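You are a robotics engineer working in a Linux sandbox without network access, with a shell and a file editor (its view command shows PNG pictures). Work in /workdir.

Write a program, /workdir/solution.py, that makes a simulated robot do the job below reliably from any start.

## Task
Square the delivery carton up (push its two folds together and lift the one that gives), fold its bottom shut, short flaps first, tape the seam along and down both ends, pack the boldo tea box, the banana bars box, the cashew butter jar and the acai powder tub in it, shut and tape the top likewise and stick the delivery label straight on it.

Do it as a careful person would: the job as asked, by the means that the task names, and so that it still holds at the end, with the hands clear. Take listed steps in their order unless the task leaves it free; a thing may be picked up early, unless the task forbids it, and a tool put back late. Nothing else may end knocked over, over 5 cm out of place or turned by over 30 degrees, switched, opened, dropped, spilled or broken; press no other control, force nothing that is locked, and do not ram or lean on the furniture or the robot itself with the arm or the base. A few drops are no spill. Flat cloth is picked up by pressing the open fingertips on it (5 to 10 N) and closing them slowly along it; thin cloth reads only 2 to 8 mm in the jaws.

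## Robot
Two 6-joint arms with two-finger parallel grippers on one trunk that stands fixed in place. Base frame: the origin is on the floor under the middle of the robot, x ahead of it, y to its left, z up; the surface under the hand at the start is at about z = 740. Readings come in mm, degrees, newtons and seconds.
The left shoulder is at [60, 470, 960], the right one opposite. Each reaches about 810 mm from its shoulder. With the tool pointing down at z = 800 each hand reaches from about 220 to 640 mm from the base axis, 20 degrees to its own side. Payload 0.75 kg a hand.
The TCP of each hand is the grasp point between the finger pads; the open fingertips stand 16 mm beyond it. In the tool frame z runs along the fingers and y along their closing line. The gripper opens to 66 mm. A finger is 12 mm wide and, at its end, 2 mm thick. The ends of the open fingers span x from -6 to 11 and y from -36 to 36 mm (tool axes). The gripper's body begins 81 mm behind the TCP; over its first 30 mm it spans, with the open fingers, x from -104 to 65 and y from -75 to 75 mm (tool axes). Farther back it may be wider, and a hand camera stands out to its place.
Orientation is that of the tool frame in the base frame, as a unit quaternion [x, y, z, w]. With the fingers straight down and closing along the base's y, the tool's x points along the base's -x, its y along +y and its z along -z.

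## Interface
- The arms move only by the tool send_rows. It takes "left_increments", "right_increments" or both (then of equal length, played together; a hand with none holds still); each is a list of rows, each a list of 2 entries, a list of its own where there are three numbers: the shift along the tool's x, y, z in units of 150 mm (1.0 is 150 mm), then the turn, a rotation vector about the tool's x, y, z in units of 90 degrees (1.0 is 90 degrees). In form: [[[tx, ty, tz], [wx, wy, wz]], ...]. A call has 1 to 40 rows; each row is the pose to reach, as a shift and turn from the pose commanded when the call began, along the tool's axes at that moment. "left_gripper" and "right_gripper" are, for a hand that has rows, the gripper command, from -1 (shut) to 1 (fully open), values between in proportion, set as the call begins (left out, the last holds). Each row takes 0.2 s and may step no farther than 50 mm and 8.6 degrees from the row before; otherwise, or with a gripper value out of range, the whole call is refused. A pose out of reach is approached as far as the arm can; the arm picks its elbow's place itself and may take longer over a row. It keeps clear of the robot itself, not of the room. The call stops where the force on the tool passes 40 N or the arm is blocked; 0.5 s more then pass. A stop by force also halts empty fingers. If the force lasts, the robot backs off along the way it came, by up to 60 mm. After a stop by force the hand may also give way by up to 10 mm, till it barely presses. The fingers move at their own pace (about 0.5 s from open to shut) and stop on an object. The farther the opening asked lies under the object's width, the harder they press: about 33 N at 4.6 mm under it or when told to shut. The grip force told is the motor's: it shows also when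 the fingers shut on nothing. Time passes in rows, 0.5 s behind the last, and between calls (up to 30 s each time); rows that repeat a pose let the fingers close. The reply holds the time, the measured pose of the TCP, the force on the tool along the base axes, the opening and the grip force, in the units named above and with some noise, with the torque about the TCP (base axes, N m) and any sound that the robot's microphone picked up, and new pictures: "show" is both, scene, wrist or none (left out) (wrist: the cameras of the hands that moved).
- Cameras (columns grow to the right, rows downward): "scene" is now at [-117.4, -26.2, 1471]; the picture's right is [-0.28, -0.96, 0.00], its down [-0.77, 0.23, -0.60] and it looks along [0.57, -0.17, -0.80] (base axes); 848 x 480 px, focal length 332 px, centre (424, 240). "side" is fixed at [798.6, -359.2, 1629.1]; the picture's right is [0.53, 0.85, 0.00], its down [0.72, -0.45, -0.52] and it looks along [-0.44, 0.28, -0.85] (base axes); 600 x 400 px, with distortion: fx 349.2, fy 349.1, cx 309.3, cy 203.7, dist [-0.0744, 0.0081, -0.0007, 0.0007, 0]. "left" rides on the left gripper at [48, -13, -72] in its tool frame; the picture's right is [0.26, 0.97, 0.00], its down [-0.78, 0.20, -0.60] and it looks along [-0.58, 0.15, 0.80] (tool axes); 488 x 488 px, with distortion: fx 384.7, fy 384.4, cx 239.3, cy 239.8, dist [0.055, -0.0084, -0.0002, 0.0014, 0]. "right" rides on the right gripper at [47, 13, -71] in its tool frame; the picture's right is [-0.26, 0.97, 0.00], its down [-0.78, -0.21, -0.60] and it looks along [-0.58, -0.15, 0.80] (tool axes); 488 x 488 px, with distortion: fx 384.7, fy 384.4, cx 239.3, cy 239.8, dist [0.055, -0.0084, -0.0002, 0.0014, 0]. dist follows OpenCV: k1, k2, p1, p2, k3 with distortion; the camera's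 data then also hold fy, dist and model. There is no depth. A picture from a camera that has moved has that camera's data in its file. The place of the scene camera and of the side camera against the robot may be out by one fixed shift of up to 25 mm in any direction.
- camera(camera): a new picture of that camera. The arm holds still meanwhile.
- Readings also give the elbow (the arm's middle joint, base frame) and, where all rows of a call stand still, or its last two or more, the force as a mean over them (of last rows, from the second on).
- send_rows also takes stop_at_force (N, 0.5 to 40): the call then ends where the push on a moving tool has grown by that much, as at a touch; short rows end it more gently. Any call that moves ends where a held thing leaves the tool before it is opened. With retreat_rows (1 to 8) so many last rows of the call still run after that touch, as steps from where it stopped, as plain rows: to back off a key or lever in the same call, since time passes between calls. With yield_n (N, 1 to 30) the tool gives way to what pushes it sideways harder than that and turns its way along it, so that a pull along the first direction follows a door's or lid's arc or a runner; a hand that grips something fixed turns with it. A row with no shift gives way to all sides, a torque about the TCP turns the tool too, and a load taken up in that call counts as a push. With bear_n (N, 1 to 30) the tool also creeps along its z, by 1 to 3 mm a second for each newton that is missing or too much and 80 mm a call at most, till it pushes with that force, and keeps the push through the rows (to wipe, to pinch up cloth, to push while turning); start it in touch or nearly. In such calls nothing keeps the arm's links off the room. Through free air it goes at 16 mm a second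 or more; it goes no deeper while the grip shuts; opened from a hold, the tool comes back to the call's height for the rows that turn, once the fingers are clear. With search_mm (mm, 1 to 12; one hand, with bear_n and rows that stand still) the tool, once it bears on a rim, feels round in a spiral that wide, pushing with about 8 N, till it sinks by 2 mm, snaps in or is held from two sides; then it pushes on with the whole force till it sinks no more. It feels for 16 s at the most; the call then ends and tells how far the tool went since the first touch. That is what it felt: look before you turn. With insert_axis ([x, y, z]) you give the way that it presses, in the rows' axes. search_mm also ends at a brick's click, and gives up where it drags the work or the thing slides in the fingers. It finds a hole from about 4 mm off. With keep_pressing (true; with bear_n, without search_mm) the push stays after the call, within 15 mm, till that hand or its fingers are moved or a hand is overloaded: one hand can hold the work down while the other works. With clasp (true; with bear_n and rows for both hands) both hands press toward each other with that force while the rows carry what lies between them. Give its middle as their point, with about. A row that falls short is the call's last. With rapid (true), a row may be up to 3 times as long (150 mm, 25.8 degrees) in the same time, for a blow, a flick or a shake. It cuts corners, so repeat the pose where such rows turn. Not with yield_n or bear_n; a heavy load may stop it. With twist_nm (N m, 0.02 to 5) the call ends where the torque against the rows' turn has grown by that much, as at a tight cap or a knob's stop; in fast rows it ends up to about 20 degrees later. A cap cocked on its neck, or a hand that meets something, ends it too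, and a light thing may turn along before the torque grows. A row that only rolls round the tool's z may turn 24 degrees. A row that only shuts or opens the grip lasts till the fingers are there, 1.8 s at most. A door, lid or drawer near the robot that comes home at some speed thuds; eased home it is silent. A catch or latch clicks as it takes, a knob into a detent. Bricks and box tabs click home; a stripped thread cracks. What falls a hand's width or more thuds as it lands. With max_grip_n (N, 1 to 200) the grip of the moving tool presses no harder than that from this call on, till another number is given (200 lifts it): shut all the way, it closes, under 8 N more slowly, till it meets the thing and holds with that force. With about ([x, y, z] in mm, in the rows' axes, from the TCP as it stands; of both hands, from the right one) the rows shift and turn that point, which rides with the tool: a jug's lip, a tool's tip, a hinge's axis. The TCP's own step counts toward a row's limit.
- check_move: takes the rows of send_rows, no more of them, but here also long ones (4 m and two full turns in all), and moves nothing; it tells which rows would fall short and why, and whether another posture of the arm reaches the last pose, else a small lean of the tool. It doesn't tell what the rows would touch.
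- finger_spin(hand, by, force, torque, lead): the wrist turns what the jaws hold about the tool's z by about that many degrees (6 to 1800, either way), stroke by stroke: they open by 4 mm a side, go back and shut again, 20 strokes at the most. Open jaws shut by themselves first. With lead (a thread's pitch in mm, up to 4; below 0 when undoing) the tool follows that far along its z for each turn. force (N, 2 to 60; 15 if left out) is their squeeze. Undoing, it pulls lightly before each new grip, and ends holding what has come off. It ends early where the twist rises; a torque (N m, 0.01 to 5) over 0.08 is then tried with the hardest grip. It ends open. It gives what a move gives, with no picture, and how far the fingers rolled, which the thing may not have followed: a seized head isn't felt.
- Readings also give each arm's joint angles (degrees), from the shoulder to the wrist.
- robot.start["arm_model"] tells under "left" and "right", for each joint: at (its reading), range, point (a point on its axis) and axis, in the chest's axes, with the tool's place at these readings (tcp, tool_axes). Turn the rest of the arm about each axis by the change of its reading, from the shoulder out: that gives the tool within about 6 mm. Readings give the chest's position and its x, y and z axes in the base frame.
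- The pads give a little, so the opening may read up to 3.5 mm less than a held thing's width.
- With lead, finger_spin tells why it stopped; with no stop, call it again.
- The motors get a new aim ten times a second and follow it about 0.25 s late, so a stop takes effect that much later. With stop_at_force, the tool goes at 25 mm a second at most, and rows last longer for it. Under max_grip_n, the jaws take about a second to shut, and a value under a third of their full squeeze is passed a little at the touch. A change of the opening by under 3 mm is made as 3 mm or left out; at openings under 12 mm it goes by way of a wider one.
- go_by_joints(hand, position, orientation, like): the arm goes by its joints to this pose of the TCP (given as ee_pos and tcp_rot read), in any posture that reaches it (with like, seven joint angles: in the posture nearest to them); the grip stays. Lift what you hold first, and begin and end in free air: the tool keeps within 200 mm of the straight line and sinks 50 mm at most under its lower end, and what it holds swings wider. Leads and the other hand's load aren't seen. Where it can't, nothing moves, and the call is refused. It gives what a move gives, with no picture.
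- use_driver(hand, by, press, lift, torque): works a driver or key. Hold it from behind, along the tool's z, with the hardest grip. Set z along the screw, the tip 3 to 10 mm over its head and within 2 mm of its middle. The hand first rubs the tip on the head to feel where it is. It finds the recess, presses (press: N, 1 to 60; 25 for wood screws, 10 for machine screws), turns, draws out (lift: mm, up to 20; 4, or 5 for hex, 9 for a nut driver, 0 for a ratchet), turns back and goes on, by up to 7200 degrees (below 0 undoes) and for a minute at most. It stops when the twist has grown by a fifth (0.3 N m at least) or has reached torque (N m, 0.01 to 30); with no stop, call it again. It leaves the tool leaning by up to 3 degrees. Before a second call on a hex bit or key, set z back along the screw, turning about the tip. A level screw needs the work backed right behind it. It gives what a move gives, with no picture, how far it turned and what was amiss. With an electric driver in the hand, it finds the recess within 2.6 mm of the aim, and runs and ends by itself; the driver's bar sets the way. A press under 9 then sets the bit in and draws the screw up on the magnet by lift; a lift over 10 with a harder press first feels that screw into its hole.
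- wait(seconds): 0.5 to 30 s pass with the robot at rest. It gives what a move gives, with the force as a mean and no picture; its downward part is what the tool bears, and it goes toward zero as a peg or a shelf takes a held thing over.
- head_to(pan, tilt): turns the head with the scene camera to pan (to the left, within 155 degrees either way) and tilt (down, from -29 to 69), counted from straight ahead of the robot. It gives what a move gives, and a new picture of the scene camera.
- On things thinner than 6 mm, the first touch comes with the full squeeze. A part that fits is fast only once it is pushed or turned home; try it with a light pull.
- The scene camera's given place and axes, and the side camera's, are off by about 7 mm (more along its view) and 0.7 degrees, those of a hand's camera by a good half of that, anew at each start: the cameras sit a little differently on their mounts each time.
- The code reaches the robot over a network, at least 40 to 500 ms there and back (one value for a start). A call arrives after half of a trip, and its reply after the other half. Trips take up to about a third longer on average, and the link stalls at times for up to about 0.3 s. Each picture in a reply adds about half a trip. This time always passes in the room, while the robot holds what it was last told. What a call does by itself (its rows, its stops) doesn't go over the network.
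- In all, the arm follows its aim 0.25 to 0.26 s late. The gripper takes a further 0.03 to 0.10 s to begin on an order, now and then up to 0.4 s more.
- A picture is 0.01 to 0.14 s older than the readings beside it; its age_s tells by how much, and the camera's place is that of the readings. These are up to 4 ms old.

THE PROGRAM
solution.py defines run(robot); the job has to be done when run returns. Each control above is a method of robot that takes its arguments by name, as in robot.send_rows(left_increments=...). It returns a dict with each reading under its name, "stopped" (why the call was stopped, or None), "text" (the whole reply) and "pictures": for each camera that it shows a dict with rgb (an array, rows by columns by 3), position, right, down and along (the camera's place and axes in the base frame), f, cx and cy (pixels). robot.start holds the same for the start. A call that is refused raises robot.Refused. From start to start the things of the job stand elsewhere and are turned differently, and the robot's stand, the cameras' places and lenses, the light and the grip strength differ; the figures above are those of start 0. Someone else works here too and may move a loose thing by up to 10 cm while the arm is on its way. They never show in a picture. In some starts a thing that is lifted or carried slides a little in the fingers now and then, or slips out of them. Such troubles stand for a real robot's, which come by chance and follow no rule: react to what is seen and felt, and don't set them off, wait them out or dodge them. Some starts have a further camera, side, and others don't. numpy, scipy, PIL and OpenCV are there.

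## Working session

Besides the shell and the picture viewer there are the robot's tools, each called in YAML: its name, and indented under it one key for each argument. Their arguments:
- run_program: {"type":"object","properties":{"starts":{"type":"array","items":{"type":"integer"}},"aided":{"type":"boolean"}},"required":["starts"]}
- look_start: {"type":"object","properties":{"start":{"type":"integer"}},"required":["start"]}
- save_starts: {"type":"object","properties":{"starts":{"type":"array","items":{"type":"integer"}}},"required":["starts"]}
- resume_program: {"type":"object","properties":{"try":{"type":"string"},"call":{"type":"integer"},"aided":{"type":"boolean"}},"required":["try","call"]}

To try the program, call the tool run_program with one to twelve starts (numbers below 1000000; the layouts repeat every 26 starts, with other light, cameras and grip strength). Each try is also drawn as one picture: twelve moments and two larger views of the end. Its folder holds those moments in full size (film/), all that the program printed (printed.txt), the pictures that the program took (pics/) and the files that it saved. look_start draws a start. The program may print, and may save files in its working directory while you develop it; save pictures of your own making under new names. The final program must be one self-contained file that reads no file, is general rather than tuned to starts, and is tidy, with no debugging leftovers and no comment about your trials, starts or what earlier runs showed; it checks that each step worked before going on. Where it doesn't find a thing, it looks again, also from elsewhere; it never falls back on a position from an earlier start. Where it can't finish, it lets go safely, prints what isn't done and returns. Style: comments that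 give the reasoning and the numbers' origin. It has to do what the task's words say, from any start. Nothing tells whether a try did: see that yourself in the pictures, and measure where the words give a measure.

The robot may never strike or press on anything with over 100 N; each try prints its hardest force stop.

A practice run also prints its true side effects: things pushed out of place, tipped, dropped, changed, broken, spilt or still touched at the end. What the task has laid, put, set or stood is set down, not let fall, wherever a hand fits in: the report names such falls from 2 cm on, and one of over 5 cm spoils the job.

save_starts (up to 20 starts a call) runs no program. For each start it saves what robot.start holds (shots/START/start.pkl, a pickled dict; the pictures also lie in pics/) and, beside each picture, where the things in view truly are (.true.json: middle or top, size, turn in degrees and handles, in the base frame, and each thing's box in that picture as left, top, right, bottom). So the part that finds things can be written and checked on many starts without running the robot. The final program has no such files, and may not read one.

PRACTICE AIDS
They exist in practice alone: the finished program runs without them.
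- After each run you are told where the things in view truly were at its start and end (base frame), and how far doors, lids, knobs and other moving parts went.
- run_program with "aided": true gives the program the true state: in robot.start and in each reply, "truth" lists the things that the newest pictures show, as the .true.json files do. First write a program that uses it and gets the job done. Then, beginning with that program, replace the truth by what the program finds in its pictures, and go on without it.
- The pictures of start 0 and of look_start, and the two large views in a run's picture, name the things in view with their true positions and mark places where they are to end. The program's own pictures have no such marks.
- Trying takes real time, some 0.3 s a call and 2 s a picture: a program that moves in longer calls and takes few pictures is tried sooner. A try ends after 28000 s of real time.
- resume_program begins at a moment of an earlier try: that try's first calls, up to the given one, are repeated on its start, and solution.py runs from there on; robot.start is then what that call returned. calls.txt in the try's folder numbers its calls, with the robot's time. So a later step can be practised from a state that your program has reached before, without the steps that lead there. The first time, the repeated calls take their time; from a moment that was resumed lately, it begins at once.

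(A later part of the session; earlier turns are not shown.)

```bash
cd /workdir && ls -la . dev src
```

```text
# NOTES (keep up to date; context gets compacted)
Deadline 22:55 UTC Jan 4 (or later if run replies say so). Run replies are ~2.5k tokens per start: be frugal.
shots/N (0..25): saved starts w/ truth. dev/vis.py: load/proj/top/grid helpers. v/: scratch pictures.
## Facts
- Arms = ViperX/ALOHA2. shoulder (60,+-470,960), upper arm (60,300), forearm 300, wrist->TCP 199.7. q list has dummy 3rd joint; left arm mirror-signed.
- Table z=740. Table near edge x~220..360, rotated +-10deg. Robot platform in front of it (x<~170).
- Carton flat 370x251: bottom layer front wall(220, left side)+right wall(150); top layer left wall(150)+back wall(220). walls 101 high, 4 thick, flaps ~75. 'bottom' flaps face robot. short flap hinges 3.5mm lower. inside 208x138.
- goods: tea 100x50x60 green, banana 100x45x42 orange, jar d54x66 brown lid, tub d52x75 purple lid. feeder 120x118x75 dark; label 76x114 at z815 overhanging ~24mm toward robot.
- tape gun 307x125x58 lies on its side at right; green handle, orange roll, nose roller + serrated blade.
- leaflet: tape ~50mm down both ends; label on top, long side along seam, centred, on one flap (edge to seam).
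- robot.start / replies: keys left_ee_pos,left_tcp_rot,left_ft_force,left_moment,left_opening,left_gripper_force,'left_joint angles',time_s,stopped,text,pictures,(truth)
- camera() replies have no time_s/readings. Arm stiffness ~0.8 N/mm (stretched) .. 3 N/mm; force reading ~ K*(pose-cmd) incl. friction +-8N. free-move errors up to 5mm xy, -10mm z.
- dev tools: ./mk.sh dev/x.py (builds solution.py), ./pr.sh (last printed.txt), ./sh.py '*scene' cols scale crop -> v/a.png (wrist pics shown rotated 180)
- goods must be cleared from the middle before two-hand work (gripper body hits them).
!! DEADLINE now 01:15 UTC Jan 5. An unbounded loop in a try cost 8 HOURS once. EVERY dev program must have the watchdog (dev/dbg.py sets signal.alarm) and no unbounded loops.
.:
total 120
drwxr-xr-x 11 agent agent  4096 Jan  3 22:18 .
drwxr-xr-x 22 root  root   4096 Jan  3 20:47 ..
drwxr-xr-x  2 agent agent  4096 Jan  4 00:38 __pycache__
drwxr-xr-x  2 agent agent  4096 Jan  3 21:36 data
drwxr-xr-x  2 agent agent  4096 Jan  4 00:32 dev
-rwxr-xr-x  1 agent agent  1487 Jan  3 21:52 dry.py
-rwxr-xr-x  1 agent agent   409 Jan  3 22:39 mk.sh
drwxr-xr-x  2 agent agent  4096 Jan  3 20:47 pics
-rwxr-xr-x  1 agent agent    67 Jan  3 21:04 pr.sh
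drwxr-xr-x 59 agent agent  4096 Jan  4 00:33 runs
-rwxr-xr-x  1 agent agent   982 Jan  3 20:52 sh.py
drwxr-xr-x 28 agent agent  4096 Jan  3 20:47 shots
-rw-r--r--  1 agent agent 45563 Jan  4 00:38 solution.py
drwxr-xr-x  2 agent agent  4096 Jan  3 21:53 src
drwxr-xr-x  3 agent agent  4096 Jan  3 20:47 start0
drwxr-xr-x  2 agent agent  4096 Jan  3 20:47 v

dev:
total 228
drwxr-xr-x  2 agent agent 4096 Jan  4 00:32 .
drwxr-xr-x 11 agent agent 4096 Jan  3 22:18 ..
-rw-r--r--  1 agent agent 2455 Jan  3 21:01 ba.py
-rw-r--r--  1 agent agent 2037 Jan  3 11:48 base.py
-rw-r--r--  1 agent agent  645 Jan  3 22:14 clasp.py
-rw-r--r--  1 agent agent 6008 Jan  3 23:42 dbg.py
-rw-r--r--  1 agent agent  984 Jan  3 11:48 e1.py
-rw-r--r--  1 agent agent 1400 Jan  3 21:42 e10.py
-rw-r--r--  1 agent agent  505 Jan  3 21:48 e11.py
-rw-r--r--  1 agent agent 2463 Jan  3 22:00 e12.py
-rw-r--r--  1 agent agent 2237 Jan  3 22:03 e13.py
-rw-r--r--  1 agent agent 3496 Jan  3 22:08 e14.py
-rw-r--r--  1 agent agent 1976 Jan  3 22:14 e15.py
-rw-r--r--  1 agent agent 1849 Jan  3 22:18 e16.py
-rw-r--r--  1 agent agent 1302 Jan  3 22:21 e17.py
-rw-r--r--  1 agent agent 1611 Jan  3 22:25 e18.py
-rw-r--r--  1 agent agent 3968 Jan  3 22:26 e19.py
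-rw-r--r--  1 agent agent 1263 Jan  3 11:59 e2.py
-rw-r--r--  1 agent agent 3541 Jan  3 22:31 e20.py
-rw-r--r--  1 agent agent 1327 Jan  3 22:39 e21.py
-rw-r--r--  1 agent agent  596 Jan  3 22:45 e22.py
-rw-r--r--  1 agent agent 1799 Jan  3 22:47 e23.py
-rw-r--r--  1 agent agent 1212 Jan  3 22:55 e24.py
-rw-r--r--  1 agent agent   92 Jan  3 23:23 e25.py
-rw-r--r--  1 agent agent  863 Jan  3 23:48 e26.py
-rw-r--r--  1 agent agent 1357 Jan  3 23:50 e27.py
-rw-r--r--  1 agent agent 1346 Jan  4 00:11 e28.py
-rw-r--r--  1 agent agent  866 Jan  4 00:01 e29.py
-rw-r--r--  1 agent agent 1733 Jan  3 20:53 e3.py
-rw-r--r--  1 agent agent 1832 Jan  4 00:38 e30.py
-rw-r--r--  1 agent agent  820 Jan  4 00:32 e31.py
-rw-r--r--  1 agent agent 1452 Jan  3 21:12 e4.py
-rw-r--r--  1 agent agent 1352 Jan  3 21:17 e5.py
-rw-r--r--  1 agent agent 1568 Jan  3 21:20 e6.py
-rw-r--r--  1 agent agent 1578 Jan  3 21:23 e7.py
-rw-r--r--  1 agent agent 1464 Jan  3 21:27 e8.py
-rw-r--r--  1 agent agent  478 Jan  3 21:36 e9.py
-rw-r--r--  1 agent agent  399 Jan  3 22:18 ed.py
-rw-r--r--  1 agent agent 4700 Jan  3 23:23 f2.py
-rw-r--r--  1 agent agent 1638 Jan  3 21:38 fit.py
-rw-r--r--  1 agent agent  844 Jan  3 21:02 fit2.py
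-rw-r--r--  1 agent agent  637 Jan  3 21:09 fit3.py
-rw-r--r--  1 agent agent 4628 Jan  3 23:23 fl.py
-rw-r--r--  1 agent agent 1237 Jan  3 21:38 gunplan.py
-rw-r--r--  1 agent agent  808 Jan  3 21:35 hand.py
-rw-r--r--  1 agent agent 2080 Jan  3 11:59 kin.py
-rw-r--r--  1 agent agent 1165 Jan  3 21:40 lay.py
-rw-r--r--  1 agent agent 4117 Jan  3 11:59 lib0.py
-rw-r--r--  1 agent agent 1617 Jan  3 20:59 sfm.py
-rw-r--r--  1 agent agent 1511 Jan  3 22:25 sq.py
-rw-r--r--  1 agent agent  260 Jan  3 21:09 tail.py
-rw-r--r--  1 agent agent 2597 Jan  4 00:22 tp.py
-rw-r--r--  1 agent agent 1107 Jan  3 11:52 vis.py

src:
total 48
drwxr-xr-x  2 agent agent 4096 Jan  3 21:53 .
drwxr-xr-x 11 agent agent 4096 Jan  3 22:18 ..
-rw-r--r--  1 agent agent 5051 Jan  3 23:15 10_geom.py
-rw-r--r--  1 agent agent 9840 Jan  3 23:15 20_rig.py
-rw-r--r--  1 agent agent 8938 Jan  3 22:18 25_room.py
-rw-r--r--  1 agent agent 1145 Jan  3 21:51 40_carton.py
-rw-r--r--  1 agent agent 1192 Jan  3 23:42 50_gun.py
```

```bash
cd /workdir && cat src/10_geom.py src/20_rig.py
```

```text
import itertools
import re

import cv2
import numpy as np
from scipy.optimize import least_squares
from scipy.sparse.csgraph import dijkstra
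from scipy.spatial.distance import cdist
from scipy.spatial.transform import Rotation

# Millimetres and degrees throughout; a pose is (position, matrix of axes).
X, Y, Z = np.eye(3)
TABLE = 740.0
HANDS = ("left", "right")


class Trouble(Exception):
    """A step cannot be done, or its check shows that it did not work."""


def vec(*v):
    return np.array(v, float)


def norm(v):
    return float(np.linalg.norm(v))


def unit(v):
    return np.asarray(v, float) / norm(v)


def sin(a):
    return np.sin(np.radians(a))


def cos(a):
    return np.cos(np.radians(a))


def atan2(y, x):
    return np.degrees(np.arctan2(y, x))


def acos(c):
    return np.degrees(np.arccos(np.clip(c, -1, 1)))


def wrap(a, period=360):
    return (a + period / 2) % period - period / 2


def rot_x(a):
    c, s = cos(a), sin(a)
    return np.array([[1, 0, 0], [0, c, -s], [0, s, c]])


def rot_y(a):
    c, s = cos(a), sin(a)
    return np.array([[c, 0, s], [0, 1, 0], [-s, 0, c]])


def rot_z(a):
    c, s = cos(a), sin(a)
    return np.array([[c, -s, 0], [s, c, 0], [0, 0, 1]])


def turn(v):
    """The matrix of a rotation vector."""
    return cv2.Rodrigues(np.radians(np.asarray(v, float)))[0]


def turn_of(R):
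    """The rotation vector of a matrix."""
    return Rotation.from_matrix(R).as_rotvec(degrees=True)


def tool(z, y):
    """Tool axes with the fingers along z, closing as nearly along y as may be."""
    z = unit(z)
    y = unit(y - z * np.dot(y, z))
    return np.column_stack([np.cross(y, z), y, z])


def leaning(toward, lean, roll=0):
    """Tool axes with the fingers leant from straight down toward a level direction.

    Without roll they close in the plane of the lean.
    """
    return tool(toward * sin(lean) - Z * cos(lean), toward * cos(lean) + Z * sin(lean)) @ rot_z(roll)


def tip_at(p, R):
    """The pose that has the middle between the fingertips at p."""
    return p - R[:, 2] * TIP, R


def shifted(pose, by):
    return pose[0] + by, pose[1]


def between(a, b, t):
    return a[0] + (b[0] - a[0]) * t, a[1] @ turn(turn_of(a[1].T @ b[1]) * t)


# ---------------------------------------------------------------- kinematics
# Link lengths and ranges as robot.start["arm_model"] gives them, without the
# fixed third joint. The left arm counts three of its joints the other way.
SHOULDER = {"left": vec(60, 470, 960), "right": vec(60, -470, 960)}
SENSE = {"left": vec(-1, 1, 1, -1, 1, -1), "right": np.ones(6)}
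ELBOW, FOREARM, HAND = vec(60, 0, 300), 300.0, 199.7
LOWEST = vec(-175, -104, 2, -175, -105, -175) + 3
HIGHEST = vec(175, 70, 178, 175, 126, 175) - 3
BENT = 8.0       # rows fall short where the wrist is straighter than this
STRETCH = 598.0  # shoulder to wrist at most; the straight arm measures 606
TIP = 16.0       # the fingertips' stand beyond the TCP


def chain(hand, q):
    """The TCP's pose, and each joint's axis with a point on it."""
    q = q * SENSE[hand]
    waist = rot_z(q[0])
    upper = waist @ rot_y(q[1])
    fore = upper @ rot_y(q[2] - 90)
    rolled = fore @ rot_x(q[3])
    bent = rolled @ rot_y(q[4])
    shoulder = SHOULDER[hand]
    elbow = shoulder + upper @ ELBOW
    wrist = elbow + fore[:, 0] * FOREARM
    axes = np.array([Z, waist[:, 1], waist[:, 1], fore[:, 0], rolled[:, 1], bent[:, 0]])
    pose = wrist + bent[:, 0] * HAND, bent @ rot_x(q[5]) @ rot_y(90)
    return pose, axes * SENSE[hand][:, None], np.array([shoulder, shoulder, elbow, wrist, wrist, wrist])


def forward(hand, q):
    return chain(hand, q)[0]


def posture(hand, pose, bend=1):
    """The joint angles for a pose with the wrist bent to the side of that sign; None if out of reach."""
    p, R = pose
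    d = p - R[:, 2] * HAND - SHOULDER[hand]
    far, upper = norm(d), norm(ELBOW)
    if not 100 < far < STRETCH:
        return None
    crank = atan2(ELBOW[0], ELBOW[2])
    waist = atan2(d[1], d[0])
    lift = atan2(np.hypot(d[0], d[1]), d[2]) - crank \
        - acos((upper ** 2 + far ** 2 - FOREARM ** 2) / (2 * upper * far))
    elbow = 180 + crank - acos((upper ** 2 + FOREARM ** 2 - far ** 2) / (2 * upper * FOREARM))
    M = (rot_z(waist) @ rot_y(lift + elbow - 90)).T @ R @ rot_y(-90)
    s = np.sign(bend)
    q = SENSE[hand] * (waist, lift, elbow, atan2(s * M[1, 0], -s * M[2, 0]), s * acos(M[0, 0]),
                       atan2(s * M[0, 1], s * M[0, 2]))
    return q if np.all(q >= LOWEST) and np.all(q <= HIGHEST) and abs(q[4]) >= BENT else None


def weight_torques(hand, q, load):
    """Gravity's torque on each joint (N m), with rough link masses and a load (kg) at the TCP."""
    (p, R), axes, points = chain(hand, q)
    torques = np.zeros(6)
    for mass, at, joints in ((0.85, points[2], 2), (0.6, points[3], 3),
                             (0.7, p - 100 * R[:, 2], 6), (load, p, 6)):
        arms = np.cross(at - points[:joints], -Z)
        torques[:joints] += mass * 9.81e-3 * (arms * axes[:joints]).sum(1)
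    return torques


# -------------------------------------------------------------------- motion
# How the soft joints miss their aim, fitted to aimed and read joint angles:
# degrees per N m of weight, and the lag by friction, which grows with the
# weight at the shoulder.
SAG = vec(0, 0.16, 0.08, 0.65, 0.27, 0)
LAG = vec(0.14, 0.14, 0.42, 0.25, 0.28, 0.2)
LAG_PER_NM = vec(0, 0.095, 0, 0, 0, 0)
GIVE = vec(0.45, 0.13, 0.13, 0.4, 0.6, 0)  # degrees per N m, from pressing on a table
ROW_MM, ROW_DEG, ROW_JOINT = 45.0, 7.6, 14.0  # a row's limits, less room for that correction
WIDE = 66.0


def split_rows(start, rows):
    """Rows, each a pose for every hand, with more put in where a step is too long."""
    split = [start]
    for row in rows:
        legs = list(zip(split[-1], row))
        parts = 1 + int(max(max(norm(b[0] - a[0]) / 49.5, norm(turn_of(a[1].T @ b[1])) / 8.4) for a, b in legs))
        split += [[between(a, b, (k + 1) / parts) for a, b in legs] for k in range(parts)]
    return split[1:]


class Arm:
    """One arm's aim, and the command that brings the soft joints there."""

    def __init__(self, hand):
        self.hand = hand
        self.zero = np.zeros(6)  # true joint angles less their readings
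        self.way = np.zeros(6)   # which way each joint last moved
        self.trim = np.zeros(6)  # what settling has added to the aim
        self.load = 0.0          # kg in the hand
        self.push = np.zeros(3)  # N that the tool is to press with
        self.q = None            # the joint angles aimed at
        self.sent = None         # the pose that the robot holds as commanded

    @property
    def aim(self):
        return forward(self.hand, self.q)

    def command(self, q):
        self.way = np.clip(self.way + (q - self.q) / 0.2, -1, 1)
        self.trim = self.trim * np.exp(-np.abs(q - self.q).max() / 60)  # it holds for one posture only
        self.q = q
        torques = weight_torques(self.hand, q, self.load)
        lag = (LAG + LAG_PER_NM * np.abs(torques)) * self.way
        (p, _), axes, points = chain(self.hand, q)
        press = GIVE * (np.cross(p - points, self.push) * axes).sum(1) / 1000
        return q + self.trim - self.zero - SAG * torques + lag + press


class Rig:
    """The robot, moved by true poses in the base frame."""

    def __init__(self, robot):
        self.robot = robot
        self.now = robot.start
        self.arms = {hand: Arm(hand) for hand in HANDS}
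        self.heard = []

    def call(self, name, **arguments):
        reply = getattr(self.robot, name)(**arguments)
        if "time_s" in reply:
            self.now = reply
        return reply

    def read_joints(self, hand):
        return np.delete(vec(*self.now[hand + "_joint angles"]), 2)

    def read_pose(self, hand):
        return vec(*self.now[hand + "_ee_pos"]), Rotation.from_quat(self.now[hand + "_tcp_rot"]).as_matrix()

    def joints(self, hand):
        return self.read_joints(hand) + self.arms[hand].zero

    def pose(self, hand):
        """Where the TCP truly is. The read pose is finer than the rounded joint angles."""
        (p, R), (p0, R0) = forward(hand, self.joints(hand)), forward(hand, self.read_joints(hand))
        read = self.read_pose(hand)
        return read[0] + p - p0, R @ R0.T @ read[1]

    def miss(self, hand):
        return self.pose(hand)[0] - self.arms[hand].aim[0]

    def opening(self, hand):
        return self.now[hand + "_opening"]

    def swing(self, hand, q):
        """Go to a posture by the robot's own joint move, which also crosses a straight wrist."""
        arm = self.arms[hand]
        if arm.q is None:
            arm.q = self.joints(hand)
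        before = arm.q, arm.way, arm.trim
        arm.trim, arm.push = np.zeros(6), np.zeros(3)
        command = arm.command(q)
        p, R = forward(hand, command)
        try:
            reply = self.call("go_by_joints", hand=hand, position=p.tolist(),
                              orientation=Rotation.from_matrix(R).as_quat().tolist(),
                              like=np.insert(command, 2, 0).tolist())
        except self.robot.Refused as why:
            arm.q, arm.way, arm.trim = before
            raise Trouble(f"the {hand} arm refuses a joint move: {why}")
        arm.sent = p, R
        if reply["stopped"]:
            self.lose_track([hand], reply["stopped"])

    def lose_track(self, hands, why):
        for hand in hands:
            arm = self.arms[hand]
            arm.q, arm.sent, arm.trim = self.joints(hand), self.read_pose(hand), np.zeros(6)
        raise Trouble(f"a move was stopped: {why}")

    def play(self, tracks, grip=None, push=None, **options):
        """Send tracks of joint angles, a row each. By hand: grip, openings in mm; push, forces in N."""
        for hand in tracks:
            self.arms[hand].push = (push or {}).get(hand, np.zeros(3))
        rows = [[forward(hand, self.arms[hand].command(q)) for hand, q in zip(tracks, step)]
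                for step in zip(*tracks.values())]
        for _ in range(len(rows) // 20 + 8):
            rows = split_rows([self.arms[hand].sent for hand in tracks], rows)
            arguments = {key: value for key, value in options.items() if key != "show" or len(rows) <= 40}
            for hand, poses in zip(tracks, zip(*rows[:40])):
                p0, R0 = self.arms[hand].sent
                arguments[hand + "_increments"] = [
                    [(R0.T @ (p - p0) / 150).tolist(), (turn_of(R0.T @ R) / 90).tolist()] for p, R in poses]
                if grip and hand in grip:
                    arguments[hand + "_gripper"] = float(2 * grip[hand] / WIDE - 1)
            try:
                reply, done = self.call("send_rows", **arguments), 40
            except self.robot.Refused as why:
                for hand in tracks:
                    self.arms[hand].q = self.joints(hand)
                raise Trouble(f"a move was refused: {why}")
            for hand, pose in zip(tracks, rows[:40][-1]):
                self.arms[hand].sent = self.read_pose(hand) if reply["stopped"] else pose
            # A board that touches both open fingers counts as held, and the call ends when it leaves one.
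            loss = re.search(r"row (\d+) \((\w+) hand\): the held thing left", reply["stopped"] or "")
            if loss and not self.arms[loss[2]].load:
                done = max(0, int(loss[1]) - 2)
            elif reply["stopped"] or "out of reach" in reply["text"]:
                self.lose_track(tracks, reply["stopped"] or "a row fell short")
            rows = rows[done:]
            if not rows:
                return reply
        self.lose_track(tracks, "something keeps catching in the fingers")

    def tracks(self, ways, pace=ROW_MM, start=None):
        """Joint angles along straight lines through each hand's poses, the hands in step."""
        q = {hand: (start or {}).get(hand, self.arms[hand].q) for hand in ways}
        tracks = {hand: [] for hand in ways}
        for leg in range(len(next(iter(ways.values())))):
            ends = {hand: (forward(hand, q[hand]), ways[hand][leg]) for hand in ways}
            mm = pace[leg] if np.ndim(pace) else pace
            rows = max(max(norm(b[0] - a[0]) / mm, norm(turn_of(a[1].T @ b[1])) / ROW_DEG)
                       for a, b in ends.values())
            step = 1 / max(1, np.ceil(rows - 1e-6))
            done = 0.0
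            while done < 1 - 1e-6:
                # Near a straight wrist the forearm spins fast, so the row is cut down.
                for share in (1, 0.5, 0.25, 0.12):
                    t = min(1.0, done + step * share)
                    new = {hand: posture(hand, between(*ends[hand], t), q[hand][4]) for hand in ways}
                    if all(new[hand] is not None and np.abs(new[hand] - q[hand]).max() < ROW_JOINT
                           for hand in ways):
                        break
                else:
                    raise Trouble("out of reach: " + ", ".join(
                        f"{hand} {ends[hand][1][0].round()} from {q[hand].round()}" for hand in ways))
                q, done = new, t
                for hand in ways:
                    tracks[hand].append(q[hand])
        return tracks

    def move(self, pace=ROW_MM, rest=0, grip=None, **rest_of):
        """Move left= and right= through a pose or a list of poses; pace is mm a row, or one a leg."""
        ways = {hand: rest_of.pop(hand) for hand in HANDS if hand in rest_of}
        ways = {hand: way if isinstance(way, list) else [way] for hand, way in ways.items()}
        tracks = self.tracks(ways, pace)
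        return self.play({hand: track + track[-1:] * rest for hand, track in tracks.items()}, grip, **rest_of)

    def go(self, hand, way, opening=None, push=None, **options):
        return self.move(grip=None if opening is None else {hand: opening},
                         push=None if push is None else {hand: push}, **{hand: way}, **options)

    def grip(self, rows=3, force=200, **openings):
        """Set openings. The rows give a late gripper time: 0.5 s to begin and 0.5 s to shut."""
        return self.play({hand: [self.arms[hand].q] * rows for hand in openings}, openings, max_grip_n=force)

    def settle(self, *hands, within=1.5):
        """Correct what the joints still miss their aim by. Only for a hand in free air."""
        for _ in range(2):
            off = [hand for hand in hands if norm(self.miss(hand)) > within]
            if not off:
                return
            for hand in off:
                arm = self.arms[hand]
                error = np.clip(arm.q - self.joints(hand), -1.5, 1.5)
                error[np.abs(error) < 0.12] = 0
                arm.trim = arm.trim + error
                arm.way = np.where(error != 0, np.sign(error), arm.way)
            self.play({hand: [self.arms[hand].q] for hand in off})
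```

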